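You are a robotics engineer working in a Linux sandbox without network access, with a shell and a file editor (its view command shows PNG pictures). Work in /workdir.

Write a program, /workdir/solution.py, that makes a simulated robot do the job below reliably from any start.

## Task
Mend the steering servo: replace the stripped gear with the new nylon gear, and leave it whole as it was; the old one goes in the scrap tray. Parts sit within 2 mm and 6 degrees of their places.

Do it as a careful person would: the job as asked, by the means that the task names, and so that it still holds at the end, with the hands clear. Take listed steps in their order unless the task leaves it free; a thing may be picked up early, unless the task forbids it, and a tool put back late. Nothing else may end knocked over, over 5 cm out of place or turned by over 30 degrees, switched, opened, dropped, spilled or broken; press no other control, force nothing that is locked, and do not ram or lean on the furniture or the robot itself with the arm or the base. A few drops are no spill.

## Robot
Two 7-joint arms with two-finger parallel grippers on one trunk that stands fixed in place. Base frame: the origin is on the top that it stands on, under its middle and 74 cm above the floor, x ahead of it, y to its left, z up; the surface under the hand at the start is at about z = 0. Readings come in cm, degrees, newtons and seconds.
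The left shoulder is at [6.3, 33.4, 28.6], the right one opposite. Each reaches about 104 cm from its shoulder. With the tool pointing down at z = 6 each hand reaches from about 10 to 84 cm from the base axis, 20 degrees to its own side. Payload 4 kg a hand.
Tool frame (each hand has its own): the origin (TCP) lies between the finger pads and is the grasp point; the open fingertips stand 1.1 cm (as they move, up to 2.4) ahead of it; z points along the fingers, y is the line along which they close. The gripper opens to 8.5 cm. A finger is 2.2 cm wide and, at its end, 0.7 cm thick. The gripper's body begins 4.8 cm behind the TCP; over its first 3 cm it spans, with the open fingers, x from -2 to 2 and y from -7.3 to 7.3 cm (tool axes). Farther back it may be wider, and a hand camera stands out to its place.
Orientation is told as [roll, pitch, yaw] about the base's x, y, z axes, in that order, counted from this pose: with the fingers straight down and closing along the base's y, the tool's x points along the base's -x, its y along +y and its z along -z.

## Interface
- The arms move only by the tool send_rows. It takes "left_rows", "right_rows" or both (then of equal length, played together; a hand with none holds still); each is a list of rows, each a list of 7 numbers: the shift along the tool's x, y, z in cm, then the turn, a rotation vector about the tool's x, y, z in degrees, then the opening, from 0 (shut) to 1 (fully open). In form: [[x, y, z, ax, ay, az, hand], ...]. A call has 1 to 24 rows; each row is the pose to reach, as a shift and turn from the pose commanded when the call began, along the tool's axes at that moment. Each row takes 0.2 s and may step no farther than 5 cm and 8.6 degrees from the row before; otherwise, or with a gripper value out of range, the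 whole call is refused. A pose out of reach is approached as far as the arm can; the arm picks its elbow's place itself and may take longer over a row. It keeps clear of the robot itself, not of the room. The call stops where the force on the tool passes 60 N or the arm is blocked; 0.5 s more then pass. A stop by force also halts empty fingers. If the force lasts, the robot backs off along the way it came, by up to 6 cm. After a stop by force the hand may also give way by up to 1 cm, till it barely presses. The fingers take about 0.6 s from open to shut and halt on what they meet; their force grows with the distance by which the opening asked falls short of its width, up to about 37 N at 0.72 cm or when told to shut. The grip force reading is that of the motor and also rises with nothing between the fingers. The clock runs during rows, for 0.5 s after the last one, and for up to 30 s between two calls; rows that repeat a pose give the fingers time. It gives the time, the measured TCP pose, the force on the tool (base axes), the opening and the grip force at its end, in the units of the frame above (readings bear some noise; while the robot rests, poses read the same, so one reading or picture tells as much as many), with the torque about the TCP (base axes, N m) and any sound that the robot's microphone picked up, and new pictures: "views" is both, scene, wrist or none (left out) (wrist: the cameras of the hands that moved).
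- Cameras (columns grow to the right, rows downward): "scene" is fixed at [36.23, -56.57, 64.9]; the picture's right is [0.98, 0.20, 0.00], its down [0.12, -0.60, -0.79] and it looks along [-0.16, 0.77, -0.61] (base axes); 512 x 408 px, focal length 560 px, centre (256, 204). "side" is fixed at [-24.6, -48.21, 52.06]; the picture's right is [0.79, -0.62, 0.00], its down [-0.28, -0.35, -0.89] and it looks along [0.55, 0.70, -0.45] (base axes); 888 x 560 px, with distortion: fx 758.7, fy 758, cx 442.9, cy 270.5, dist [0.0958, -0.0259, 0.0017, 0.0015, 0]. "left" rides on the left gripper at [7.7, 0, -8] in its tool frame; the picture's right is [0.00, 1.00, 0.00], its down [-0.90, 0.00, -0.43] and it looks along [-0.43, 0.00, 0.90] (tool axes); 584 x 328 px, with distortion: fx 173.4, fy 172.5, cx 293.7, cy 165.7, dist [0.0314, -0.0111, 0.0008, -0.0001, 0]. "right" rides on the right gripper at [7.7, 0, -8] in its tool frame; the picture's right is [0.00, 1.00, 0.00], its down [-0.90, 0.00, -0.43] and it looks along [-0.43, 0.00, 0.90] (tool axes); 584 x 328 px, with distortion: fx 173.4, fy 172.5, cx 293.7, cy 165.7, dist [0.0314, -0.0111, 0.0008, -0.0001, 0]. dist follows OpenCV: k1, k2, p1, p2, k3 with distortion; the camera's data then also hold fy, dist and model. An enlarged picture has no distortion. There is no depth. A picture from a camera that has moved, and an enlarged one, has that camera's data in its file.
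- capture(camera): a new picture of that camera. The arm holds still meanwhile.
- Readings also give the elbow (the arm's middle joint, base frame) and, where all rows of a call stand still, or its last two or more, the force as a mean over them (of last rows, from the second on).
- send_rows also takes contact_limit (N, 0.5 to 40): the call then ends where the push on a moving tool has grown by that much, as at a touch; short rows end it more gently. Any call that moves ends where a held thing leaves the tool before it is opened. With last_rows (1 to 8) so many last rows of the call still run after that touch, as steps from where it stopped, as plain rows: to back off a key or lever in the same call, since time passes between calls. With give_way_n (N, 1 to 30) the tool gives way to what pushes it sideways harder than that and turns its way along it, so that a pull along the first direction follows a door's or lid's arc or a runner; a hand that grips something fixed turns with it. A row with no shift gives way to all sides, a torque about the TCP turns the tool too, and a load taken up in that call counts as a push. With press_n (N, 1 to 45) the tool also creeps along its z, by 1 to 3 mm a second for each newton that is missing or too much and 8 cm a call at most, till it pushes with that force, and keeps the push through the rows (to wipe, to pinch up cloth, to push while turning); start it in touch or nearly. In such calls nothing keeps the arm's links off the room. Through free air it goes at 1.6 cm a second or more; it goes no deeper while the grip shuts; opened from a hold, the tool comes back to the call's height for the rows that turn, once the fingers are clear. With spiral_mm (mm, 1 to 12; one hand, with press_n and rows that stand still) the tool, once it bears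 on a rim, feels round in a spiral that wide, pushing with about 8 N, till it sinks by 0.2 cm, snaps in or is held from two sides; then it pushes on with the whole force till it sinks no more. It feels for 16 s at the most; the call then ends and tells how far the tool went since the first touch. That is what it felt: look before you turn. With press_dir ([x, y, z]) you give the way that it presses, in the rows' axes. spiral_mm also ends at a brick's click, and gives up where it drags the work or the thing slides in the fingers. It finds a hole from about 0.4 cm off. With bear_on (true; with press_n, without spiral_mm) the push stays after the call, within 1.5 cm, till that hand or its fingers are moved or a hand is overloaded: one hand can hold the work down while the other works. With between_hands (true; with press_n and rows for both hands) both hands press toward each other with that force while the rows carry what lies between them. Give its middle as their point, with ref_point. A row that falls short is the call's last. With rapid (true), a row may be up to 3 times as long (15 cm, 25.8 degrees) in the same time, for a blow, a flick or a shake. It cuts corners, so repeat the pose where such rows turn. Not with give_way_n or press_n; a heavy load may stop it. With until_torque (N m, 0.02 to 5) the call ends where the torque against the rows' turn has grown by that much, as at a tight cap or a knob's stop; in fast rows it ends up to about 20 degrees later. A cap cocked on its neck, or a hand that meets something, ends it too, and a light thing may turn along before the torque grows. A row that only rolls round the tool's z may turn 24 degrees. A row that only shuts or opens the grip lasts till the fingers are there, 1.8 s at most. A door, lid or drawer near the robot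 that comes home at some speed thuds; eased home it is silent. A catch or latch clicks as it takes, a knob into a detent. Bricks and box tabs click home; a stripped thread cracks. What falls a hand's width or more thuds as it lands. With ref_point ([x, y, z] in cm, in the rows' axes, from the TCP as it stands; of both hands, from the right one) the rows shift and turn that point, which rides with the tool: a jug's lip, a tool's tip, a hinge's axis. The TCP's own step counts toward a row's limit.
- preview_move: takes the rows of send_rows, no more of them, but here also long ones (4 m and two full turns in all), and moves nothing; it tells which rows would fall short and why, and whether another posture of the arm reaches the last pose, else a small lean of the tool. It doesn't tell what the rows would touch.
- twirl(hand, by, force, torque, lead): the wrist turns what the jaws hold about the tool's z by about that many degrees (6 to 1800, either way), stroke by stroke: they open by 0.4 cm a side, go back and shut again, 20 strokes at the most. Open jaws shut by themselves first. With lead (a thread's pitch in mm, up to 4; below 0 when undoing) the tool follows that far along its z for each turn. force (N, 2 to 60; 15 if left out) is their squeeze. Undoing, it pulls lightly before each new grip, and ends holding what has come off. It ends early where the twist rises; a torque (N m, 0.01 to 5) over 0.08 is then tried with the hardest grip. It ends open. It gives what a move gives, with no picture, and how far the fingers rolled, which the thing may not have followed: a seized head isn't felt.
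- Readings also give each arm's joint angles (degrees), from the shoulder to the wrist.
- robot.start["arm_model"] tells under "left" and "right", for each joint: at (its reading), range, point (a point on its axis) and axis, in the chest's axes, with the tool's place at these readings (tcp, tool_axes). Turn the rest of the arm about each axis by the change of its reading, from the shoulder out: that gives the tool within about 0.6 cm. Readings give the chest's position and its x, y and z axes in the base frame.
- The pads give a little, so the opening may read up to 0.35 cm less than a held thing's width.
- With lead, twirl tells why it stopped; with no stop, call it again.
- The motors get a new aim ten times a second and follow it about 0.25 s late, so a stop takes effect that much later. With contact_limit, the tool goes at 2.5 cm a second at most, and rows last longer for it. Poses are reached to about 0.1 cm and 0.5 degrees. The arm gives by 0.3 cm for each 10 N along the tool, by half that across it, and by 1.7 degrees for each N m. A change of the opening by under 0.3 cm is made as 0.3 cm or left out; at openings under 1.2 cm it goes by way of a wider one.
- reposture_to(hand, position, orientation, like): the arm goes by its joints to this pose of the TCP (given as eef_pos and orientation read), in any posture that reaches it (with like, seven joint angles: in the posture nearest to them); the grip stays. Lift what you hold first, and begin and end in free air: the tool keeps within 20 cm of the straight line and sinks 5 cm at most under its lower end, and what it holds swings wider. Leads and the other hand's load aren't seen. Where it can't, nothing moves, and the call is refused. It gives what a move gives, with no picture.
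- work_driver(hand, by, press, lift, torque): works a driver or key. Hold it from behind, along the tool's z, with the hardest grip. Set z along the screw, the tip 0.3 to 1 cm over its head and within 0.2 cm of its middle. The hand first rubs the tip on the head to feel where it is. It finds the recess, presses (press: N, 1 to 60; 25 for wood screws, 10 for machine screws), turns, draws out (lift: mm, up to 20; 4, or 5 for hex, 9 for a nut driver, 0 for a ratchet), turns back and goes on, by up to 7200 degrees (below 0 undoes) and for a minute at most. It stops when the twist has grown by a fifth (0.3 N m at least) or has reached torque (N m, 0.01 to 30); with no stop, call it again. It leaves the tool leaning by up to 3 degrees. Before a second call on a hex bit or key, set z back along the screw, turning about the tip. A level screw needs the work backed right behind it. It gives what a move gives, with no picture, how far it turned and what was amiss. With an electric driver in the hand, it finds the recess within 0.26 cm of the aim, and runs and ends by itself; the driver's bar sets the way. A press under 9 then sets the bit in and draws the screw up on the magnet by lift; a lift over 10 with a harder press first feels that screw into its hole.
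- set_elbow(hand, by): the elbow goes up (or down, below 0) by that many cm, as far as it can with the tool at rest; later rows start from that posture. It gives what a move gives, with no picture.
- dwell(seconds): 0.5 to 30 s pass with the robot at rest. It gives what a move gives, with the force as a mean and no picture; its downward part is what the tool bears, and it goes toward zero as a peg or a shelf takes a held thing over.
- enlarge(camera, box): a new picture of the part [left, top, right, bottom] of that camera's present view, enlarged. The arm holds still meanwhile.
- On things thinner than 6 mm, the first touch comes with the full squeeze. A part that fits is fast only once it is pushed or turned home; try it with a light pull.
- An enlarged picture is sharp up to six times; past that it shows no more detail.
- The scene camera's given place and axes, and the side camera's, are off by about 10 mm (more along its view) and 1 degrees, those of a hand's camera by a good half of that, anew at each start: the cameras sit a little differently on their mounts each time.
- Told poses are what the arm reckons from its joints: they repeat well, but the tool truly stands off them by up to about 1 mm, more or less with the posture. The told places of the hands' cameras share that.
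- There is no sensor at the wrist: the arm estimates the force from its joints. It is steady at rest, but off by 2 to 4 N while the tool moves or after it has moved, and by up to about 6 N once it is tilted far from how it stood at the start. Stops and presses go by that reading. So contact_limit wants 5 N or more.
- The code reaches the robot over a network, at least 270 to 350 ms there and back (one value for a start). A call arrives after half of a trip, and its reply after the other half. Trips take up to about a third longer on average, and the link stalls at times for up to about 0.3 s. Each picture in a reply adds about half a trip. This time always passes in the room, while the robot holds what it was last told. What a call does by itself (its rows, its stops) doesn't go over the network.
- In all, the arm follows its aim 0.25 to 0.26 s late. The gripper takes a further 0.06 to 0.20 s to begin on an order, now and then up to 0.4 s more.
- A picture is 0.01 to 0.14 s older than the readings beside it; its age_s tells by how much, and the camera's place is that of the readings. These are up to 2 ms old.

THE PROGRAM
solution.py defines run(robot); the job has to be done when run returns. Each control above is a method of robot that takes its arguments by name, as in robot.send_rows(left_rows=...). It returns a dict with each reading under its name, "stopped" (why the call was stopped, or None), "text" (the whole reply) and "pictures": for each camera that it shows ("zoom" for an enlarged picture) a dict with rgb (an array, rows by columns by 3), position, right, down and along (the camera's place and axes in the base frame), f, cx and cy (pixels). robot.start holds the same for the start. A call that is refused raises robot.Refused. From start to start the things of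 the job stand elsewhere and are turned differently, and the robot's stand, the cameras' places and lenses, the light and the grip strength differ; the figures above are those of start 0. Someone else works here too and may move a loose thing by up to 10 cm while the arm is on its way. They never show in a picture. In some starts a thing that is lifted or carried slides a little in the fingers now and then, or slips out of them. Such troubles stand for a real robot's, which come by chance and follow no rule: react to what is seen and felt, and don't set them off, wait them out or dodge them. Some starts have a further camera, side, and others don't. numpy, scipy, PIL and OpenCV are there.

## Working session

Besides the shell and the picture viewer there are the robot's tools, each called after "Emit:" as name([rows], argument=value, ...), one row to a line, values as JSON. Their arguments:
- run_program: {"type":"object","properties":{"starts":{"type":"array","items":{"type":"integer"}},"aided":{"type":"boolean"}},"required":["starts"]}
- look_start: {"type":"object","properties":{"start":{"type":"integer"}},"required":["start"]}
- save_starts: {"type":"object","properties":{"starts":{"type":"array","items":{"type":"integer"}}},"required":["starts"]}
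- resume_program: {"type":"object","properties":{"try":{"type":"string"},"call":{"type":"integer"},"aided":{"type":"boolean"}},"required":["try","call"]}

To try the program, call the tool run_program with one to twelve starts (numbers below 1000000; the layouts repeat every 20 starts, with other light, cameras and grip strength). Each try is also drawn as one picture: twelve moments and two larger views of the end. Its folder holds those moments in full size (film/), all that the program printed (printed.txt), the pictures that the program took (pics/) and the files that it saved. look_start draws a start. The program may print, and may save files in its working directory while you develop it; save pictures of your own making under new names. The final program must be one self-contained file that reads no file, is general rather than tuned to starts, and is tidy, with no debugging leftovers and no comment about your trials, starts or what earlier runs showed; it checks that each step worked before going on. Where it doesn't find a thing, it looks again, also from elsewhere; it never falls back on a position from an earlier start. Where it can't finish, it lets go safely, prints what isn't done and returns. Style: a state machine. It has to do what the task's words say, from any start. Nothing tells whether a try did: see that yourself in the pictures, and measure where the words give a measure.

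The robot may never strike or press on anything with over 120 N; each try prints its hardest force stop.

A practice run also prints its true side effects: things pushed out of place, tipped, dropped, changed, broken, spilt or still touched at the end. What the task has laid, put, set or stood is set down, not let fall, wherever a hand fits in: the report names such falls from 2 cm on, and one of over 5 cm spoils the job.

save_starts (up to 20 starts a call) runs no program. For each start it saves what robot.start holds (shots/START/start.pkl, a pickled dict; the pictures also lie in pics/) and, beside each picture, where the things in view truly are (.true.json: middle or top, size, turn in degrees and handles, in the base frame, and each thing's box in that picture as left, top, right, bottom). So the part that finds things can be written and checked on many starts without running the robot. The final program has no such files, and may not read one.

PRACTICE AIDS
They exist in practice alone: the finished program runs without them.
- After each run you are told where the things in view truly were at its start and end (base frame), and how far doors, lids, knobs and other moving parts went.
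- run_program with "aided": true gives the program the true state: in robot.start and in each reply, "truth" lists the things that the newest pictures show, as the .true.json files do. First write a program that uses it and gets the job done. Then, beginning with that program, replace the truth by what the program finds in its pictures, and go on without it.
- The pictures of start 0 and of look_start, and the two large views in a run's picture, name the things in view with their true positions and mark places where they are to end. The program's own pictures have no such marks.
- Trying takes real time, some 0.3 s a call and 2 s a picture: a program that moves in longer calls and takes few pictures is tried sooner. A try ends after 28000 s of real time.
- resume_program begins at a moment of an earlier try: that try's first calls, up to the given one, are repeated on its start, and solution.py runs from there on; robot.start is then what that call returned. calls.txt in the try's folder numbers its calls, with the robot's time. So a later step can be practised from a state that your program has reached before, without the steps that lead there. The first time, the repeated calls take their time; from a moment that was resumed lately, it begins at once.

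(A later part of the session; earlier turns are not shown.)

```bash
cd /workdir && ls && wc -l src/*.py dev/*.py && cat build.sh && cat src/00_head.py src/10_geometry.py src/20_shapes.py src/25_models.py
```

```text
build.sh
dev
pics
runs
shots
solution.py
src
start0
    15 src/00_head.py
   141 src/10_geometry.py
    92 src/20_shapes.py
   156 src/25_models.py
   266 src/30_vision.py
   177 src/40_hand.py
   254 src/50_bench.py
   391 src/60_machine.py
    19 dev/c1.py
    11 dev/c2.py
     8 dev/c3.py
    17 dev/c4.py
    26 dev/c5.py
    36 dev/c6.py
    23 dev/d1.py
    21 dev/d2.py
    16 dev/d3.py
    22 dev/d4.py
    27 dev/d5.py
    66 dev/debug.py
    65 dev/dims.py
    62 dev/lib0.py
    78 dev/lib1.py
    15 dev/mont.py
    15 dev/o1.py
    41 dev/off.py
    21 dev/t1.py
    31 dev/t2.py
    36 dev/t3.py
    34 dev/t4.py
    32 dev/t5.py
    30 dev/t6.py
    14 dev/t7.py
  2258 total
#!/bin/bash
cd /workdir
if [ "$1" = final ]; then cat src/*.py > solution.py; else cat src/*.py dev/debug.py > solution.py; fi
python -c "import ast;ast.parse(open('/workdir/solution.py').read())" && wc -l solution.py
"""Mend the steering servo: swap its stripped gear for the nylon one and close it again.

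Every thing is found by fitting the edges of its model to pictures from a hand camera.
A state machine then moves one part at a time, and looks after each move to see that
the part is where it should be.  Lengths are in cm, angles in degrees, forces in N.
"""

from dataclasses import dataclass, replace
from enum import Enum, auto

import cv2
import numpy as np
from scipy.optimize import least_squares
from scipy.spatial.transform import Rotation

# ---------------------------------------------------------------------------
# Geometry
# ---------------------------------------------------------------------------

UP = np.array([0.0, 0.0, 1.0])
POINTING_DOWN = np.diag([-1.0, 1.0, -1.0])


def vec(*values):
    return np.array(values, float)


def norm(v):
    return np.linalg.norm(v, axis=-1)


def unit(v):
    return v / np.maximum(norm(v), 1e-9)[..., None]


def wrap(angle, period=360.0):
    return (angle + period / 2) % period - period / 2


def heading(angle):
    a = np.radians(angle)
    return np.stack([np.cos(a), np.sin(a), 0.0 * a], -1)


def bearing(v):
    return np.degrees(np.arctan2(v[1], v[0]))


def turn(rotation_vector):
    return Rotation.from_rotvec(rotation_vector, degrees=True).as_matrix()


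def turn_vector(matrix):
    return Rotation.from_matrix(matrix).as_rotvec(degrees=True)


def at_height(point, z):
    return vec(point[0], point[1], z)


class Pose:
    """A rigid placement.  Its rotation is a yaw about z followed by a lean."""

    def __init__(self, pos=(0, 0, 0), rot=None):
        self.pos = np.array(pos, float)
        self.rot = np.eye(3) if rot is None else rot

    @classmethod
    def of(cls, pos, yaw=0.0, lean=(0, 0, 0)):
        return cls(pos, turn(lean) @ turn(yaw * UP))

    def __matmul__(self, other):
        return Pose(self.out(other.pos), self.rot @ other.rot)

    def inverse(self):
        return Pose(-self.pos @ self.rot, self.rot.T)

    def out(self, points):
        return np.asarray(points, float) @ self.rot.T + self.pos

    def into(self, points):
        return (np.asarray(points, float) - self.pos) @ self.rot

    def shifted(self, shift):
        return Pose(self.pos + shift, self.rot)

    def spun(self, angle):
        return Pose(self.pos, self.rot @ turn(angle * UP))

    def swung(self, rotation_vector, pivot):
        rot = turn(rotation_vector)
        return Pose(pivot + rot @ (self.pos - pivot), rot @ self.rot)

    def angle_to(self, other):
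        return norm(turn_vector(self.rot.T @ other.rot))

    @property
    def axis(self):
        return self.rot[:, 2]

    @property
    def tilt(self):
        return np.degrees(np.arccos(np.clip(self.axis[2], -1, 1)))

    @property
    def lean(self):
        hinge = np.cross(UP, self.axis)
        return (unit(hinge) if norm(hinge) > 1e-8 else vec(1, 0, 0)) * self.tilt

    @property
    def yaw(self):
        return bearing((turn(-self.lean) @ self.rot)[:, 0])


class Block:
    """An upright box, or with one half width a cylinder, in some frame."""

    def __init__(self, half, low, high, centre=(0, 0)):
        self.round = np.isscalar(half)
        self.half = vec(*np.broadcast_to(half, 2), (high - low) / 2)
        self.centre = vec(*centre, (high + low) / 2)

    def shifted(self, shift):
        block = Block(self.half[0] if self.round else self.half[:2], -self.half[2], self.half[2])
        block.centre = self.centre + shift
        return block

    def corners(self):
        """Points along the rims of the bottom and of the top."""
        rim = heading(np.arange(0, 360, 15 if self.round else 45))
        rim = rim if self.round else np.round(rim)
        return self.centre + self.half * np.vstack([rim - UP, rim + UP])

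    def distance(self, points):
        q = np.abs(points - self.centre)
        if self.round:
            q = np.stack([norm(q[..., :2]), q[..., 2]], -1) - self.half[1:]
        else:
            q = q - self.half
        return norm(np.maximum(q, 0)) + np.minimum(q.max(-1), 0)

    def hides(self, points, eye):
        """Which of the lines from the points to the eye pass through the block."""
        start, way = points - self.centre, eye - points
        way = np.where(np.abs(way) < 1e-9, 1e-9, way)
        a, b = (-self.half - start) / way, (self.half - start) / way
        enter = np.maximum(np.minimum(a, b).max(-1), 0)
        leave = np.minimum(np.maximum(a, b).min(-1), 1)
        hit = enter < leave
        if self.round:
            s, w = start[:, :2], way[:, :2]
            nearest = np.minimum(np.maximum(-(s * w).sum(-1) / (w * w).sum(-1), enter), leave)
            hit &= norm(s + nearest[:, None] * w) < self.half[0]
        return hit


class Shape:
    """The edges of a part as sample points, and the blocks that make up its body.

    A sample has a point, a direction, the normals of the two faces that meet
    there, and a radius if the edge is rounded and shows only as a silhouette.
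    """

    def __init__(self, *blocks):
        self.blocks = list(blocks)
        self.samples = np.zeros((0, 13))

    def plus(self, other=None, shift=(0, 0, 0)):
        """A copy, to which another shape may be joined."""
        other = other or Shape()
        shape = Shape(*self.blocks, *(block.shifted(shift) for block in other.blocks))
        shape.samples = np.vstack([self.samples, other.samples + np.pad(shift, (0, 10))])
        return shape

    def edge(self, points, direction, face_a, face_b, radius=0.0):
        columns = np.broadcast_arrays(points, direction, face_a, face_b)
        rows = np.hstack([*columns, np.full((len(points), 1), radius)])
        self.samples = np.vstack([self.samples, rows])
        return self

    def ring(self, radius, z, centre=(0, 0), facing=1, count=48):
        out = heading((np.arange(count) + 0.5) * 360 / count)
        return self.edge(vec(*centre, z) + radius * out, np.cross(UP, out), facing * UP, out)

    def line(self, start, end, face_a, face_b, radius=0.0, step=0.25):
        start, end = vec(*start), vec(*end)
        count = max(1, int(norm(end - start) / step + 0.5))
        share = (np.arange(count) + 0.5) / count
        return self.edge(start + share[:, None] * (end - start), unit(end - start),
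                         face_a, face_b, radius)

    def rod(self, radius, low, high, centre=(0, 0), step=0.1):
        for side in (1, -1):
            ends = [(*centre, low), (*centre, high)][::side]
            self.line(*ends, np.zeros(3), np.zeros(3), radius, step)
        return self

    def teeth(self, count, root, tip, z, facing=1, widths=(0.25, 0.25), phase=0.0, centre=(0, 0)):
        """The outline of a toothed face; from behind, only the tips of the teeth show."""
        land, gap = widths[0] / 2, widths[1] / 2
        share = vec(gap - 0.5, -land, land, 0.5 - gap, 0.5 + gap)
        angles = (np.arange(count)[:, None] + share) * 360 / count + phase
        corners = heading(angles) * vec(root, tip, tip, root, root)[:, None] + vec(*centre, z)
        for k in range(4):
            along = unit(corners[:, k + 1] - corners[:, k])
            flank = np.cross(along, UP) if k == 1 else facing * UP
            self.edge((corners[:, k] + corners[:, k + 1]) / 2, along, facing * UP, flank)
        return self

    def box(self, half, low, high, radius, centre=(0, 0), step=0.25, foot=True):
        """A box whose top and upright edges are rounded."""
        middle = vec(*centre, 0)
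        reach = vec(*half, 0) - radius * vec(1, 1, 0)
        for angle in range(0, 360, 90):
            out, along = heading(angle), heading(angle + 90.0)
            start, end = middle + reach * (out - along), middle + reach * (out + along)
            top, rim = (high - radius) * UP, low * UP + radius * out
            self.line(start + top, end + top, UP, out, radius, step)
            if foot:
                self.line(start + rim, end + rim, -UP, out, 0.0, step)
                self.line(end + low * UP, end + top, out, along, radius, step)
        return self

    def seen(self, pose, view, cover=()):
        """The visible samples: their points and directions in the part's frame."""
        point, direction, face_a, face_b = (self.samples[:, k:k + 3] for k in (0, 3, 6, 9))
        radius = self.samples[:, 12]
        eye = pose.into(view.pose.pos)
        ray = unit(eye - point)
        front_a, front_b = (ray * face_a).sum(1) > 0.02, (ray * face_b).sum(1) > 0.02
        rod = norm(face_a) == 0
        shows = np.where(radius > 0, (front_a != front_b) | rod, front_a | front_b)
        across = unit(np.cross(direction, ray))
        side = np.where((across * (face_a + face_b)).sum(1) < 0, -1.0, 1.0)
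        point = point + (radius * side)[:, None] * across
        index = np.flatnonzero(shows)
        point, direction, ray = point[index], direction[index], ray[index]
        world = pose.out(point)
        keep = view.contains(world)
        for block in self.blocks:
            keep &= ~block.hides(point + 0.06 * ray, eye)
        for frame, blocks in (*cover, *view.cover):
            near, far = frame.into(world), frame.into(view.pose.pos)
            for block in blocks:
                keep &= ~block.hides(near, far)
        return point[keep], direction[keep], index[keep]




# ---------------------------------------------------------------------------
# The things of the job.  Each model has its origin at its foot, with z up.
# ---------------------------------------------------------------------------

BOARD_TOP = 1.1
BOARD_HALF = vec(22.0, 9.5)
BOARD_COLOUR = (99, 130, 158)
PIN_SPACING = 1.7
DECK = 4.4
PEG_SHOULDER = 0.5
PEG_ENTRY = 1.0
TRAY_FLOOR = 0.4
TRAY_INSIDE = vec(3.8, 3.0)


@dataclass
class Model:
    plain: Shape        # the edges that look the same however a round thing is spun
    outline: Shape      # these and smooth stand-ins for the teeth, for the coarse search
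    detail: Shape       # all edges
    colour: tuple
    period: float = 360.0       # the spin after which it looks the same
    tilts: tuple = (0.0,)       # the tilts at which it can lie

    def __post_init__(self):
        self.blocks = self.plain.blocks
        self.corners = np.vstack([block.corners() for block in self.blocks])
        self.radius = norm(self.corners[:, :2]).max()
        self.height = self.corners[:, 2].max()
        self.round = self.period < 90

    def resting(self, pose, support):
        """The pose, raised or lowered till the thing touches a surface of that height."""
        return pose.shifted((support - pose.out(self.corners)[:, 2].min()) * UP)


@dataclass
class Handling:
    seat: np.ndarray    # its foot's place in the servo
    entry: float        # how far above that it comes free
    grip: float         # the height at which it is gripped
    depth: float        # how far the fingertips reach past that
    width: float
    pitch: float        # it fits its seat at spins this far apart
    alike: float = 360.0    # and is as it was at spins this far apart
    snaps: bool = False


def wheel(shape, low, high, centre=(0, 0), phase=0.0):
    for z, facing in ((high, 1), (low, -1)):
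        shape.teeth(36, 1.15, 1.258, z, facing, (0.27, 0.18), phase, centre)
    return shape


def pinion(shape, z, centre=(0, 0), phase=0.0):
    return shape.teeth(12, 0.388, 0.494, z, 1, (0.28, 0.23), phase, centre)


def gear_model(colour):
    low, high, top = 0.467, 0.943, 1.6
    plain = Shape(Block(0.45, 0, low), Block(1.14, low, high), Block(0.4, high, top))
    plain.ring(0.165, top, count=20)
    outline = plain.plus().ring(1.2, high).ring(1.22, low, facing=-1).ring(0.44, top, count=20)
    detail = pinion(wheel(plain.plus(), low, high), top, phase=-2.5)
    return Model(plain, outline, detail, colour, 30.0, (0.0, 34.0, 137.0, 180.0))


def output_gear_model():
    low, high, collar, top = 1.03, 1.53, 2.32, 3.25
    plain = Shape(Block(0.45, 0, collar), Block(1.14, low, high), Block(0.36, collar, top - 0.02))
    plain.rod(0.467, 1.65, 2.25).rod(0.379, 2.5, 3.1)
    plain.ring(0.379, top - 0.097, count=24).ring(0.292, top, count=20)
    outline = plain.plus().ring(1.2, high).ring(1.22, low, facing=-1)
    return Model(plain, outline, wheel(plain.plus(), low, high), (170, 165, 160), 10.0,
                 (0.0, 57.0, 114.0))


def horn_model():
    low, top = 0.835, 1.25
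    plain = Shape(Block(0.55, 0, low), Block(1.27, low, top))
    plain.ring(1.293, top).ring(1.293, low, facing=-1)
    detail = plain.plus()
    for angle in range(0, 360, 45):
        detail.ring(0.115, top, 0.954 * heading(angle)[:2], count=8)
    return Model(plain, plain, detail, (48, 81, 148), 45.0, (0.0, 50.0, 180.0))


def cover_model():
    top = 2.47
    shape = Shape(Block((3.92, 1.66), 0, top - 0.06))
    shape.box((4.01, 1.752), 0.07, top, 0.16).ring(0.52, top, (1.9, 0), count=24)
    return Model(shape, shape, shape, (168, 55, 52), 360.0, (0.0, 90.0, -90.0, 180.0))


def servo_model():
    plate, clamp, brass = 1.0, 2.145, (-PIN_SPACING, 0)
    plain = Shape(Block((5.7, 3.5), 0, plate - 0.05), Block((3.95, 1.7), 0, 4.1, (-0.2, 0)),
                  Block((3.7, 1.5), 0, DECK, (-0.2, 0)), Block(1.14, DECK, 4.72, brass),
                  Block(0.42, DECK, 5.3, brass), Block((3.15, 2.6), 0, clamp - 0.05))
    plain.box((5.8, 3.6), 0, plate, 0.15, foot=False)
    for side in (1, -1):
        plain.box((3.215, 0.43), plate, clamp, 0.05, (0, 2.215 * side), foot=False)
        plain.line((1.71 + 0.59 * side, -3.5, plate), (1.71, -2.7, plate), UP, UP, step=0.12)
        for end in (1, -1):
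            plain.ring(0.31, 2.28, (2.4 * end, 2.2 * side), count=12)
    outline = plain.plus().ring(1.2, 4.736, brass)
    detail = pinion(wheel(plain.plus(), DECK, 4.736, brass, 3.8), 5.325, brass, 11.4)
    detail.teeth(9, 0.222, 0.32, 4.83, 1, (0.28, 0.23), 14.9, (-3.268, 0))
    return Model(plain, outline, detail, (70, 70, 70))


def peg_model():
    shape = Shape(Block(0.98, 0, PEG_SHOULDER - 0.02), Block(0.13, 0, PEG_SHOULDER + PEG_ENTRY))
    shape.ring(1.02, PEG_SHOULDER).ring(1.05, 0, facing=-1).rod(0.145, 0.7, 1.3)
    return Model(shape, shape, shape, (202, 164, 116), 0.0)


def tray_model():
    top = 2.6
    shape = Shape(Block((4.0, 3.3), 0, TRAY_FLOOR))
    shape.box((4.2, 3.52), 0, top, 0.25, foot=False)
    for side in (1, -1):
        shape.blocks += [Block((0.15, 3.35), 0, top - 0.1, (4.0 * side, 0)),
                         Block((4.05, 0.15), 0, top - 0.1, (0, 3.3 * side))]
        shape.line((3.88 * side, -2.7, 2.55), (3.88 * side, 2.7, 2.55), UP, vec(-side, 0, 0))
        shape.line((-3.5, 3.2 * side, 2.55), (3.5, 3.2 * side, 2.55), UP, vec(0, -side, 0))
    return Model(shape, shape, shape, (236, 200, 53), 180.0)


class Thing:
    """Something on the bench, with what it sits on and where; without a place it is lost."""

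    def __init__(self, name, model, handling=None):
        self.name, self.model, self.handling = name, model, handling
        self.home = handling and Pose(handling.seat)
        self.host = self.place = self.last_seen = None

    @property
    def pose(self):
        if self.host is None or self.place is None:
            return self.place
        return self.host.pose and self.host.pose @ self.place

    @property
    def middle(self):
        return self.pose.out(self.model.height / 2 * UP)

    def lose(self):
        self.last_seen = self.middle if self.pose else self.last_seen
        self.host = self.place = None

    def put(self, pose, host=None):
        self.host = host
        self.place = host.pose.inverse() @ pose if host else pose
```

```bash
cd /workdir && cat src/30_vision.py
```

```text
# ---------------------------------------------------------------------------
# Vision
# ---------------------------------------------------------------------------

FAINT_EDGE = 0.07
FLAT = (0.003, 0.03)        # the slack in height and lean of a thing that stands flat
FREE = (0.4, 6.0)           # and of one that may lie anyhow
FINE_STAGES = (0.1, 0.03), (0.06, 0.02), (0.04, 0.015), (0.04, 0.015)


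class View:
    """An undistorted picture with its camera's pose and what blocks its sight."""

    def __init__(self, picture, mount=Pose(), cover=()):
        u, _, vt = np.linalg.svd(np.stack([picture[k] for k in ("right", "down", "along")], 1))
        self.told = Pose(picture["position"], u @ vt)
        self.pose = self.told @ mount
        self.rgb = picture["rgb"]
        self.f = picture["f"]
        self.centre = vec(picture["cx"], picture["cy"]) - 0.5
        self.size = vec(*self.rgb.shape[1::-1])
        self.cover = cover
        self.gradient_cache = {}

    def project(self, points, pose=None):
        q = (pose or self.pose).into(points)
        return self.centre + self.f * q[..., :2] / np.maximum(q[..., 2:], 0.1)

    def contains(self, points):
        pixels = self.project(points)
        return ((pixels > 3) & (pixels < self.size - 4)).all(-1)

    def ray(self, pixels):
        q = (np.asarray(pixels, float) - self.centre) / self.f
        return np.concatenate([q, np.ones_like(q[..., :1])], -1) @ self.pose.rot.T

    def ground(self, pixels, z):
        ray = self.ray(pixels)
        return self.pose.pos + ray * ((z - self.pose.pos[2]) / ray[..., 2:])

    def slid(self, pose, point, z):
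        """The pose moved along the line of sight through the point, till its foot is at z."""
        return pose.shifted(self.ground(self.project(point), point[2] + z - pose.pos[2]) - point)

    def scale(self, point):
        """Pixels for each cm at the point."""
        return self.f / max(self.pose.into(point)[2], 1.0)

    def normals(self, points, directions):
        pixels = self.project(points)
        along = unit(self.project(points + 0.01 * directions) - pixels)
        return pixels, along[:, ::-1] * vec(1, -1)

    def gradients(self, blur):
        """Colour gradients along the columns and the rows, scaled to a step's height."""
        blur = round(max(blur, 0.9) * 4) / 4
        if blur not in self.gradient_cache:
            image = cv2.GaussianBlur(np.log(self.rgb.astype(np.float32) + 40), (0, 0), blur)
            self.gradient_cache[blur] = [
                cv2.Scharr(image, -1, dx, 1 - dx, scale=2.5 * (blur + 0.4) / 32) for dx in (1, 0)]
        return self.gradient_cache[blur]

    def edge_field(self, blur):
        """Edge directions as doubled angles, of length near 1 on any clear edge."""
        gx, gy = self.gradients(blur)
        xx, yy, xy = (gx * gx).sum(2), (gy * gy).sum(2), (gx * gy).sum(2)
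        energy = xx + yy
        level = energy + 0.5 * cv2.GaussianBlur(energy, (0, 0), 2.5 * blur) + FAINT_EDGE ** 2
        return np.dstack([(xx - yy) / level, 2 * xy / level])

    def clear(self, points):
        """Which of the points lie in the picture with nothing before them."""
        clear = self.contains(points)
        for frame, blocks in self.cover:
            for block in blocks:
                clear &= ~block.hides(frame.into(points), frame.into(self.pose.pos))
        return clear

    def colours(self, points):
        """The tints at a grid of points."""
        pixels = self.project(points).astype(np.float32)
        return tint(cv2.remap(self.rgb, pixels, None, cv2.INTER_LINEAR))


def tint(rgb):
    """Redness, blueness and brightness; a change of the light only adds to these."""
    red, green, blue = np.moveaxis(np.log(np.asarray(rgb, float) + 10), -1, 0)
    return np.stack([red - green, blue - green, (red + green + blue) / 3], -1)


def likeness(tints, colour):
    wanted = tint(colour)
    spread = 0.12 + 0.25 * norm(wanted[:2])
    return np.exp(-0.5 * norm((tints - wanted) / vec(spread, spread, 0.5)) ** 2)


def bluish(tints):
    return (tints[..., 0] < -0.05) & (tints[..., 1] > 0.04)


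def doubled(normals):
    return np.stack([normals[:, 0] ** 2 - normals[:, 1] ** 2, 2 * normals[:, 0] * normals[:, 1]], 1)


def scan(shape, view, guesses, radius, grain, cover=()):
    """Slides each guessed pose over the picture; gives (score, pose), best first."""
    scale = view.scale(guesses[0].pos)
    stride = max(1, int(grain * scale))
    steps = int(radius * scale / stride) + 1
    field = view.edge_field(grain * scale)[::stride, ::stride]
    field = np.pad(field, ((steps, steps + 1), (steps, steps + 1), (0, 0)))
    windows = np.lib.stride_tricks.sliding_window_view(field, (2 * steps + 1,) * 2, (0, 1))
    results = []
    for guess in guesses:
        points, directions, _ = shape.seen(guess, view, cover)
        if len(points) < 12:
            continue
        pixels, normals = view.normals(guess.out(points), directions @ guess.rot.T)
        column, row = np.round(pixels / stride).astype(int).T
        scores = np.tensordot(doubled(normals).astype(np.float32), windows[row, column], 2)
        best = np.unravel_index(scores.argmax(), scores.shape)
        middle = guess.out(points.mean(0))
        moved = view.ground(view.project(middle) + stride * (vec(*best[::-1]) - steps), middle[2])
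        results.append((scores[best] / (len(points) + 10), guess.shifted(moved - middle)))
    return sorted(results, key=lambda result: -result[0])


class Match:
    """For each visible sample of a shape, the edge found nearest to it in a view."""

    def __init__(self, shape, pose, view, reach, blur, cover=()):
        self.view = view
        points, directions, index = shape.seen(pose, view, cover)
        self.visible = len(points)
        self.points, self.index = points, index
        self.normals = self.pixels = np.zeros((0, 2))
        if not len(points):
            return
        pixels, normals = view.normals(pose.out(points), directions @ pose.rot.T)
        scale = view.scale(pose.pos)
        reach = max(reach * scale, 1.5)
        offsets = np.linspace(-reach - 1, reach + 1, 2 * int(min(reach, 12)) + 7)
        probes = (pixels[:, None] + offsets[:, None] * normals[:, None]).astype(np.float32)
        gx, gy = (cv2.remap(g, probes, None, cv2.INTER_LINEAR) for g in view.gradients(blur * scale))
        nx, ny = normals[:, 0, None, None], normals[:, 1, None, None]
        across, along = norm(gx * nx + gy * ny), norm(gx * ny - gy * nx)
        before, peak, after = across[:, :-2], across[:, 1:-1], across[:, 2:]
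        good = (peak > before) & (peak >= after) & (peak > FAINT_EDGE) & (along[:, 1:-1] < 0.6 * peak)
        merit = good * peak ** 0.5 * np.exp(-(offsets[1:-1] / reach) ** 2)
        rows = np.flatnonzero(good.any(1))
        best = merit.argmax(1)[rows]
        a, b, c = before[rows, best], peak[rows, best], after[rows, best]
        shift = offsets[1 + best] + (offsets[1] - offsets[0]) * (a - c) / (2 * (a - 2 * b + c))
        self.points, self.index, self.normals = points[rows], index[rows], normals[rows]
        self.pixels = pixels[rows] + shift[:, None] * self.normals

    def errors(self, pose, camera=None):
        offsets = self.view.project(pose.out(self.points), camera) - self.pixels
        return (offsets * self.normals).sum(1)


def nudged(pose, change):
    return Pose(pose.pos + change[:3], turn(change[3:]) @ pose.rot)


def refine(shape, view, pose, slack, stages, cover=()):
    """Pulls the shape's edges onto those in the view; gives the share that fit, and the pose.

    slack is how far the height (cm) and the lean (degrees) may stray from the guess;
    each stage is the reach of the edge search and the blur, both in cm.
    """
    weight = 1 / vec(5, 5, slack[0], slack[1], slack[1], 20)
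    change = np.zeros(6)
    for reach, blur in stages:
        match = Match(shape, nudged(pose, change), view, reach, blur, cover)
        spread = max(0.3 * reach * view.scale(pose.pos), 0.5)

        def errors(x):
            return match.errors(nudged(pose, x)) / spread

        for _ in range(4):
            error = errors(change)
            slope = np.stack([(errors(change + d) - error) / 1e-3 for d in 1e-3 * np.eye(6)], 1)
            trust = 0.15 / (1 + error ** 2) ** 2
            change -= np.linalg.solve(slope.T @ (trust[:, None] * slope) + np.diag(weight ** 2),
                                      slope.T @ (trust * error) + weight ** 2 * change)
    fitting = (np.abs(errors(change)) < 2).sum()
    return fitting / (match.visible + 10), nudged(pose, change)




def locate(model, view, guesses, radius, slack, cover=()):
    """Finds the model near one of the guessed poses; gives the share that fit, and the pose."""
    best = 0.0, None
    grain = max(0.09, 0.04 * model.radius)
    for _, pose in scan(model.outline, view, guesses, radius, grain, cover)[:3]:
        stages = (4 * grain, grain), (2 * grain, grain), (0.15, 0.08)
        _, pose = refine(model.outline, view, pose, slack, stages, cover)
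        spins = np.unique(np.linspace(-0.5, 0.5, 21) * model.period * model.round)
        for _, pose in scan(model.detail, view, [pose.spun(s) for s in spins], 0.35, 0.03, cover)[:1]:
            share, pose = refine(model.detail, view, pose, slack, FINE_STAGES, cover)
            if share > best[0]:
                best = share, pose
    return best


def solve_mount(sightings):
    """From (match, pose) pairs of one upright thing: the camera's mount, the thing, the misfit."""
    first = sightings[0][1]

    def unpack(x):
        pose = Pose.of((first.pos[0] + x[6], first.pos[1] + x[7], BOARD_TOP), first.yaw + x[8])
        return nudged(Pose(), x[:6]), pose, x[9:].reshape(-1, 3)

    def errors(x):
        camera, pose, strays = unpack(x)
        misses = [match.errors(pose.shifted(stray), match.view.told @ camera) / 3
                  for (match, _), stray in zip(sightings, strays)]
        return np.concatenate([*misses, x[:6], strays.ravel() / 0.03])

    camera, pose, strays = unpack(least_squares(errors, np.zeros(9 + 3 * len(sightings))).x)
    return camera, pose, norm(strays).max()


def grid(xs, ys, z):
    x, y = np.meshgrid(xs, ys)
    return np.dstack([x, y, np.full(x.shape, z)])


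def find_board(view):
    """The board's frame: on the table, x along the board and y away from the robot."""
    step = 0.4
    points = grid(np.arange(-10, 75, step), np.arange(-45, 55, step), BOARD_TOP)
    blue = cv2.morphologyEx(bluish(view.colours(points)).astype(np.uint8), cv2.MORPH_OPEN,
                            np.ones((5, 5)))
    count, labels = cv2.connectedComponents(blue)
    for label in range(1, count):
        region = points[labels == label][:, :2].astype(np.float32)
        centre, size, angle = cv2.minAreaRect(region)
        if size[0] < size[1]:
            size, angle = size[::-1], angle + 90
        filled = len(region) * step ** 2 > 0.5 * np.prod(2 * BOARD_HALF)
        if filled and np.abs(size - 2 * BOARD_HALF).max() < 3:
            stages = (1.5, 0.3), (0.8, 0.2), (0.5, 0.0)
            edges = Shape().box(BOARD_HALF, 0, BOARD_TOP, 0.0, step=1.0, foot=False)
            _, board = refine(edges, view, Pose.of((*centre, 0), angle), FLAT, stages)
            return board if board.into(vec(0, 0, 0))[1] < 0 else board.spun(180)
    return None


def spots(view, board, model, height):
    """Places on and round the board that have the model's colour and size: (strength, point)."""
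    step = 0.25
    points = board.out(grid(np.arange(-36, 36, step), np.arange(-28, 16, step), height))
    tints = view.colours(points)
    clear = view.clear(points.reshape(-1, 3)).reshape(points.shape[:2])
    plain = clear & bluish(tints)
    if plain.sum() < 100:
        return []
    tints += tint(BOARD_COLOUR) - np.median(tints[plain], 0)
    like = likeness(tints, model.colour) * clear
    size = model.radius / step
    strength = cv2.GaussianBlur(like, (0, 0), 0.5 * size) - cv2.GaussianBlur(like, (0, 0), 1.3 * size)
    peaks = (strength > 0.03) & (strength == cv2.dilate(strength, np.ones((int(2 * size),) * 2)))
    return list(zip(strength[peaks], points[peaks]))
```

```bash
cd /workdir && cat src/40_hand.py src/50_bench.py
```

```text
# ---------------------------------------------------------------------------
# The hands.  A hand's frame is that of its tool, turned so that z points up.
# ---------------------------------------------------------------------------

FULL_OPENING = 8.5
WRIST_HEIGHT = 31.0
TOUCH = 6.0


class Setback(Exception):
    """A step did not work as meant; the job goes on from what is known now."""


def fingertip(opening):
    """How far the fingertips stand ahead of the TCP."""
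    return np.sqrt(32.7 - (opening / 2 - 0.6) ** 2) - 3.3


def finger_blocks(opening):
    tip, half = -fingertip(opening), opening / 2
    blocks = [Block((2.2, 7.0), 4.8, 9.0)]
    for side in (1, -1):
        blocks += [Block((1.1, 0.37), tip, tip + 3.8, (0, side * (half + 0.35))),
                   Block((0.8, 0.45), tip + 0.8, tip + 3.8, (0, side * (half + 1.15))),
                   Block((1.5, 1.8), tip + 3.8, 4.8, (0, side * (half + 1.9)))]
    return blocks


def hand_points(*openings):
    """Points on the fingers at these openings, on the camera and on the wrist."""
    blocks = [Block((2.2, 2.5), 6.5, 11.0, (-7.7, 0)), Block(5.0, 9.0, WRIST_HEIGHT)]
    for opening in openings:
        blocks += finger_blocks(opening)
    return np.vstack([block.corners() for block in blocks])


class Hand:
    def __init__(self, robot, side):
        self.robot, self.side = robot, side
        self.reading = robot.start
        self.shoulder = vec(*robot.start["chest position"]) + robot.start["arm_model"][side]["point"][1]
        self.lens = View(robot.start["pictures"][side])
        self.camera = self.pose.inverse() @ self.lens.told
        self.mount = Pose()
        self.calibrated = False
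        self.aim = self.pose
        self.asked = FULL_OPENING
        self.barred = []

    def read(self, name):
        return np.array(self.reading[f"{self.side}_{name}"], float)

    @property
    def pose(self):
        rotation = Rotation.from_euler("xyz", self.read("orientation"), degrees=True)
        return Pose(self.read("eef_pos"), rotation.as_matrix())

    @property
    def opening(self):
        return float(self.read("grip_width"))

    def heard(self, sound):
        return any("heard" in line and sound in line for line in self.reading["text"].splitlines())

    def twist(self, pose):
        """How far the wrist is rolled from the middle of its range."""
        return wrap(pose.yaw - bearing(pose.pos - self.shoulder) + 180)

    def strain(self, pose):
        """A cost that grows toward the ends of the arm's reach."""
        span = norm(pose.out(WRIST_HEIGHT * UP) - self.shoulder)
        return (0.7 * max(29 - span, 0, span - 70) + max(abs(self.twist(pose)) - 125, 0) / 8
                + pose.tilt / 10)

    def route(self, start, goal, step, turn_step=8.0):
        """Poses from start to goal that swing round the shoulder and keep the wrist in range."""
        twists = [self.twist(start), self.twist(goal)]
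        if start is self.aim:
            roll = self.read("joint angles")[6] * (1 if self.side == "right" else -1)
            twists[0] = roll + wrap(twists[0] - roll)
        if abs(twists[1] - twists[0]) > 345:
            twists[1] = twists[0] + wrap(twists[1] - twists[0])
        ends = [vec(norm((pose.pos - self.shoulder)[:2]), bearing(pose.pos - self.shoulder),
                    pose.pos[2], twist, *pose.lean) for pose, twist in zip((start, goal), twists)]
        change = ends[1] - ends[0]
        length = norm(vec(change[0], np.radians(change[1]) * max(ends[0][0], ends[1][0]), change[2]))
        turning = abs(change[1] + change[3]) + norm(change[4:])
        count = int(max(length / step, turning / turn_step)) + 1
        return [Pose.of(at_height(self.shoulder + radius * heading(azimuth), z),
                        azimuth + twist - 180, lean)
                for radius, azimuth, z, twist, *lean in np.linspace(*ends, count + 1)[1:]]

    def rows(self, poses):
        steps = [self.aim.inverse() @ pose for pose in poses]
        rows = [[*POINTING_DOWN @ step.pos, *POINTING_DOWN @ turn_vector(step.rot),
                 self.asked / FULL_OPENING] for step in steps]
        return {f"{self.side}_rows": np.array(rows).tolist()}

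    def reaches(self, goal, height):
        """Whether the arm can get to the goal by way of that height."""
        if any(norm(goal.pos - pose.pos) < 1.5 and goal.angle_to(pose) < 12 for pose in self.barred):
            return False
        above = Pose(at_height(goal.pos, max(goal.pos[2], height)), goal.rot)
        rows = self.rows([*self.route(self.aim, above, 12.0, 40.0), goal])
        if "every row is in reach" in self.robot.preview_move(**rows)["text"]:
            return True
        self.barred.append(goal)
        return False

    def send(self, poses, **options):
        """Plays the poses; says whether the call ran to its end."""
        for first in range(0, len(poses), 20):
            chunk = poses[first:first + 20]
            self.reading = self.robot.send_rows(**self.rows(chunk), **options)
            self.aim = chunk[-1]
            if self.reading["stopped"] or norm(self.pose.pos - self.aim.pos) > 1.5:
                self.aim = self.pose
                return False
        return True

    def move(self, goal, step=3.0):
        """Goes through free air to the goal."""
        for _ in range(2):
            if not self.send([*self.route(self.aim, goal, step), goal]):
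                break
            miss = np.r_[self.pose.pos - goal.pos, turn_vector(self.pose.rot @ goal.rot.T)]
            if norm(miss[:3]) < 0.3 and norm(miss[3:]) < 1.5:
                self.aim = nudged(goal, 0.3 * miss)
                return
            self.aim = self.pose
        raise Setback(f"the {self.side} hand did not get where it was sent")

    def rise(self, height, step=3.0):
        if self.aim.pos[2] < height - 0.3:
            self.move(Pose(at_height(self.aim.pos, height), self.aim.rot), step)

    def travel(self, goal, height):
        """Goes to the goal, crossing the bench no lower than that height."""
        self.rise(height)
        if goal.pos[2] < height:
            self.move(Pose(at_height(goal.pos, height), goal.rot))
        self.move(goal)

    def sink(self, depth, step, limit=TOUCH):
        """Goes straight down by that much, or till it touches; says whether it touched."""
        start, count = self.aim, int(depth / step) + 1
        poses = [start.shifted(-drop * UP) for drop in np.linspace(0, depth, count + 1)[1:]]
        if self.send(poses, contact_limit=limit):
            return False
        self.aim = Pose(at_height(start.pos, self.pose.pos[2]), start.rot)
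        return True

    def press(self, force, rows=8):
        start = self.aim
        self.send([start] * rows, press_n=force)
        self.aim = Pose(at_height(start.pos, self.pose.pos[2]), start.rot)

    def jaws(self, opening):
        opening = float(np.clip(opening, 0, FULL_OPENING))
        if abs(opening - self.asked) > 0.05:
            self.asked = opening
            self.send([self.aim])

    def look(self, point=None, radius=None):
        """An enlarged picture of what lies within the radius of the point, or the whole view."""
        middle, half = self.lens.size / 2, self.lens.size / 2
        if point is not None:
            camera = self.pose @ self.camera @ self.mount
            distance = norm(point - camera.pos)
            depth = max(camera.into(point)[2], 1.0)
            half = half * np.clip(self.lens.f * radius * distance / depth ** 2 / half[1], 1 / 6, 1)
            middle = np.clip(self.lens.project(point, camera), half, self.lens.size - half)
        box = np.round([*middle - half, *middle + half]).astype(int).tolist()
        picture = self.robot.enlarge(camera=self.side, box=box)["pictures"]["zoom"]
        return View(picture, self.mount, [(self.pose, finger_blocks(self.opening))])


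# ---------------------------------------------------------------------------
# What is known of the bench, and the choice of grasps and places
# ---------------------------------------------------------------------------

TRAVEL_HEIGHT = 14.0
LEAFLET_FOOT = 12.0         # the leaflet and the wall, from the board's middle line
LEAFLET_SLOPE = 0.6
WALL = 31.0
JAW_PLAY = 1.1
HOPELESS = 100.0


@dataclass
class Plan:
    grasp: Pose     # the hand, in the frame of the part
    berth: Pose     # where the part is to end, in the frame of its host or of the base


class Bench:
    def __init__(self):
        self.board = None
        self.servo = Thing("servo", servo_model())
        self.tray = Thing("scrap tray", tray_model())
        self.peg = Thing("peg", peg_model())
        gear = Handling(vec(0, 0, DECK), 1.7, 0.7, 0.48, 2.3, 10.0, 30.0)
        self.nylon = Thing("nylon gear", gear_model((245, 243, 231)), gear)
        self.stripped = Thing("stripped gear", gear_model((114, 86, 56)), gear)
        self.output = Thing("output gear", output_gear_model(),
                            Handling(vec(PIN_SPACING, 0, DECK), 1.35, 1.28, 0.6, 2.3, 10.0))
        self.cover = Thing("gear cover", cover_model(),
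                           Handling(vec(-0.2, 0, 4.08), 3.6, 1.5, 1.0, 3.5, 360.0, snaps=True))
        self.horn = Thing("servo horn", horn_model(),
                          Handling(vec(PIN_SPACING, 0, 6.79), 0.9, 1.04, 0.72, 2.58, 45.0))
        self.parts = [self.horn, self.cover, self.output, self.stripped, self.nylon]
        self.things = [self.servo, self.tray, self.peg, *self.parts]
        for part in self.parts[:-1]:
            part.host, part.place = self.servo, part.home
        self.spoilt_spots = []

    def ends(self):
        """Each part with the place where it is to end, in the order of the work."""
        return [(self.stripped, self.tray),
                *((part, self.servo) for part in (self.nylon, self.output, self.cover, self.horn))]

    def next_step(self):
        """The part that is to move next, and its new host; with no host it goes on the board."""
        steps = [(part, host) for part, host in self.ends() if part.host is not host]
        if self.nylon.host is not self.servo:
            aside = {self.output: self.peg, self.stripped: self.tray}
            steps = [(part, aside.get(part)) for part in self.seated()] + steps
        if not steps:
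            return None, None
        strays = [(part, None) for part in self.parts if part is not steps[0][0] and self.in_the_way(part)]
        return (strays + steps)[0]

    def lost(self):
        return [thing for thing in self.things if not thing.place]

    def seated(self):
        return [part for part in self.parts if part.host is self.servo]

    def appearance(self, thing):
        """The thing's model; that of the servo takes in the parts that sit in it."""
        model = thing.model
        for part in self.seated() if thing is self.servo else ():
            shapes = (shape.plus(part.model.plain, part.home.pos)
                      for shape in (model.plain, model.outline, model.detail))
            model = Model(*shapes, part.model.colour if part is self.cover else model.colour)
        return model

    def solids(self, near, without=()):
        return [(thing.pose, thing.model.blocks) for thing in self.things
                if thing.pose and thing not in without and norm(thing.pose.pos - near) < 22]

    def ground(self, points):
        inside = (np.abs(self.board.into(points)[..., :2]) < BOARD_HALF).all(-1)
        return BOARD_TOP * inside

    def supports(self, point):
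        """The heights of the surfaces on which a part near the point may lie."""
        around = at_height(point, 0) + 1.5 * heading(np.arange(0, 360, 90))
        heights = set(self.ground(around))
        for thing in (self.servo, self.tray, self.cover):
            for block in thing.model.blocks[:3] if thing.pose else ():
                top = thing.pose.out(block.centre + block.half * UP)[2]
                if block.distance(thing.pose.into(at_height(point, top))) < 1.0:
                    heights.add(round(top, 1))
        return sorted(heights)

    def promise(self, thing, strength, point):
        """How likely it is that a spot of the right colour is the thing."""
        taken = any(other.pose and norm((other.middle - point)[:2]) < other.model.radius
                    for other in self.things if other is not thing)
        far = 0.0 if thing.last_seen is None else norm((point - thing.last_seen)[:2])
        beyond = self.board.into(point)[1] > LEAFLET_FOOT
        return strength * np.exp(-far / 20) * (0.4 if taken else 1.0) * (0.2 if beyond else 1.0)

    def mistaken(self, thing, view, pose):
        """Whether what fits as one of the two like gears has the colour of the other."""
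        if thing not in (self.nylon, self.stripped):
            return False
        face = (thing.handling.grip + np.copysign(0.24, pose.axis[2])) * UP
        points = pose.out(face + 0.85 * heading(np.arange(0, 360, 15)))
        red, blue, _ = np.median(view.colours(points[None])[0], 0)
        return (red - blue > 0.42) != (thing is self.stripped)

    def lying(self, thing, view, point):
        """Every way in which the thing may lie where the view shows the point."""
        model, poses = thing.model, []
        for tilt in model.tilts:
            step = 6 if not model.round else 360 if tilt in (0, 180) else 24
            for yaw in range(0, 180 if model.period == 180 else 360, step):
                poses.append(Pose.of((0, 0, 0), yaw, tilt * heading(yaw)))
        heights = [BOARD_TOP] if thing in (self.servo, self.peg) else self.supports(point)
        guesses = []
        for pose in (model.resting(pose, height) for pose in poses for height in heights):
            middle = pose.out(model.height / 2 * UP)
            guesses.append(pose.shifted(view.ground(view.project(point), middle[2]) - middle))
        return guesses

    def level(self, part, pose):
        """The height of the seat or the surface on which the part stands upright, if it does."""
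        seats = (self.servo, part.home.pos), (self.peg, PEG_SHOULDER * UP)
        places = [host.pose.out(seat) for host, seat in seats if host.pose]
        places.append(at_height(pose.pos, self.ground(pose.pos)))
        heights = [place[2] for place in places if norm(place - pose.pos) < 0.35]
        return heights[0] if heights and pose.tilt < 5 else None

    def settle(self, thing, pose):
        """Notes the thing's pose, and what it sits in or on."""
        thing.put(pose)
        if not thing.handling:
            return
        if self.servo.pose:
            off = (self.servo.pose @ thing.home).inverse() @ pose
            spin = 0.0 if thing.model.round else off.yaw
            if norm(off.pos) < 0.18 and off.tilt < 4 and abs(spin) < 4:
                thing.put(pose, self.servo)
        if self.peg.pose and norm(self.peg.pose.into(pose.pos) - PEG_SHOULDER * UP) < 0.4:
            thing.put(pose, self.peg)
        if self.tray.pose:
            inside = self.tray.pose.into(thing.middle)
            if (np.abs(inside[:2]) < TRAY_INSIDE).all() and inside[2] < 2.0:
                thing.put(pose, self.tray)

    def in_the_way(self, part):
        """Whether a loose part lies on the servo or close beside it."""
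        if part.host or not part.pose:
            return False
        corners = self.servo.pose.into(part.pose.out(part.model.corners))
        return Block((5.0, 3.6), 0, 12).distance(corners).min() < 0

    def room(self, points):
        """How far the points stay from the leaflet and the wall behind it."""
        _, y, z = self.board.into(points).T
        return (np.minimum(LEAFLET_FOOT + LEAFLET_SLOPE * z, WALL) - y).min()

    def crowding(self, points, without=()):
        """A cost that grows as the points come near anything."""
        solids = self.solids(points.mean(0) * vec(1, 1, 0), without)
        solids.append((self.board, [Block(BOARD_HALF, 0, BOARD_TOP)]))
        low = points[points[:, 2] < TRAVEL_HEIGHT - 2]
        gaps = [self.room(points) / 3]
        for frame, blocks in solids if len(low) else ():
            local = frame.into(low)
            gaps += [block.distance(local).min() for block in blocks]
        gaps = np.array(gaps)
        return 1.5 * (np.maximum(1.4 - gaps, 0) ** 2).sum() + HOPELESS * (gaps.min() < 0.02)

    def free_spots(self, part, hands):
        """The roomiest places on the board, handy to the servo, that the hands can reach."""
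        reach = BOARD_HALF - part.model.radius - 1.0
        points = self.board.out(grid(*(np.arange(-r, r, 0.5) for r in reach), BOARD_TOP)).reshape(-1, 3)
        gap = np.full(len(points), 5.0 + part.model.radius)
        for thing in self.things:
            if thing.pose and thing is not part and not isinstance(thing.host, Hand):
                local = thing.pose.into(points) * vec(1, 1, 0)
                half = np.abs(thing.model.corners[:, :2]).max(0)
                gap = np.minimum(gap, Block(half, -1, 1).distance(local))
        cost = 0.08 * norm(points - self.servo.pose.pos) - gap
        for hand in hands:
            cost += 0.5 * np.maximum(30 - norm((points - hand.shoulder)[:, :2]), 0)
        for spot in self.spoilt_spots:
            cost += HOPELESS * (norm(points - spot) < 3)
        first = points[cost.argmin()]
        return [first, points[(cost + HOPELESS * (norm(points - first) < 5)).argmin()]]

    def berths(self, part, host, hands):
        """The poses in which the part may be left on that host, each with a cost."""
        if host is self.servo:
            home = self.servo.pose @ part.home
            return [(2.0 * bool(spin % part.handling.alike), home.spun(spin))
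                    for spin in np.arange(0, 360, part.handling.pitch)]
        if host:
            places = [host.pose.out((PEG_SHOULDER if host is self.peg else TRAY_FLOOR) * UP)]
        else:
            places = self.free_spots(part, hands)
        return [(rank, Pose.of(place, part.pose.yaw + spin))
                for rank, place in enumerate(places) for spin in range(0, 360, 20)]

    def grasps(self, part):
        """The poses in which a hand may take the part, each with a cost."""
        pose, handling = part.pose, part.handling
        tips = finger_blocks(handling.width)
        tips = np.vstack([tips[1].corners(), tips[4].corners()])
        if not part.model.round:
            frames = [pose, pose.spun(180)]
        elif pose.tilt < 8:
            frames = [pose.spun(spin - part.home.yaw) for spin in range(0, 360, 10)]
        else:
            frames = [Pose.of(pose.pos, bearing(pose.axis) + spin, pose.lean / 2) for spin in (0, 180)]
        for frame in frames:
            for lean in (0, 12, -12, 22, -22) if pose.tilt < 8 else (0, 6, -6):
                for shift in (0, 0.4, -0.4):
                    grasp = Pose(pose.out(handling.grip * UP), frame.rot @ turn((0, lean, 0)))
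                    grasp = grasp @ Pose((shift, 0, fingertip(handling.width) - handling.depth))
                    lowest = min(pose.into(grasp.out(tips))[:, 2].min(),
                                 grasp.out(tips)[:, 2].min() - pose.out(part.model.corners)[:, 2].min())
                    lift = max(0.2 - lowest, 0)
                    yield 1.2 * abs(shift) + 4 * lift, grasp.shifted(lift * grasp.axis)

    def plan(self, hand, part, host, hands):
        """The best way for the hand to take the part to the host, or None if there is none."""
        points = hand_points(part.handling.width, part.handling.width + JAW_PLAY)

        def cost(pose, start):
            return (hand.strain(pose) + self.crowding(pose.out(points), [part])
                    + abs(hand.twist(pose) - hand.twist(start)) / 150)

        held = part.host is hand
        if held:
            grasps = [(0.0, hand.pose)]
        else:
            grasps = sorted(((extra + cost(grasp, hand.aim), grasp) for extra, grasp in self.grasps(part)),
                            key=lambda option: option[0])
            grasps = [option for option in grasps if option[0] < HOPELESS][:120]
        berths, options, costs = self.berths(part, host, hands), [], {}
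        for grasp_cost, grasp in grasps:
            hold = part.pose.inverse() @ grasp
            for extra, berth in berths:
                goal = berth @ hold
                key = (*np.round(goal.pos, 1), *np.round(goal.rot[:2].ravel() * 30))
                if key not in costs:
                    costs[key] = cost(goal, goal)
                total = grasp_cost + extra + costs[key] + abs(hand.twist(goal) - hand.twist(grasp)) / 150
                options.append((total, grasp, goal, hold, berth))
        for total, grasp, goal, hold, berth in sorted(options, key=lambda option: option[0]):
            if total > HOPELESS:
                break
            if (held or hand.reaches(grasp, TRAVEL_HEIGHT)) and hand.reaches(goal, TRAVEL_HEIGHT):
                return Plan(hold, host.pose.inverse() @ berth if host else berth)
        return None
```

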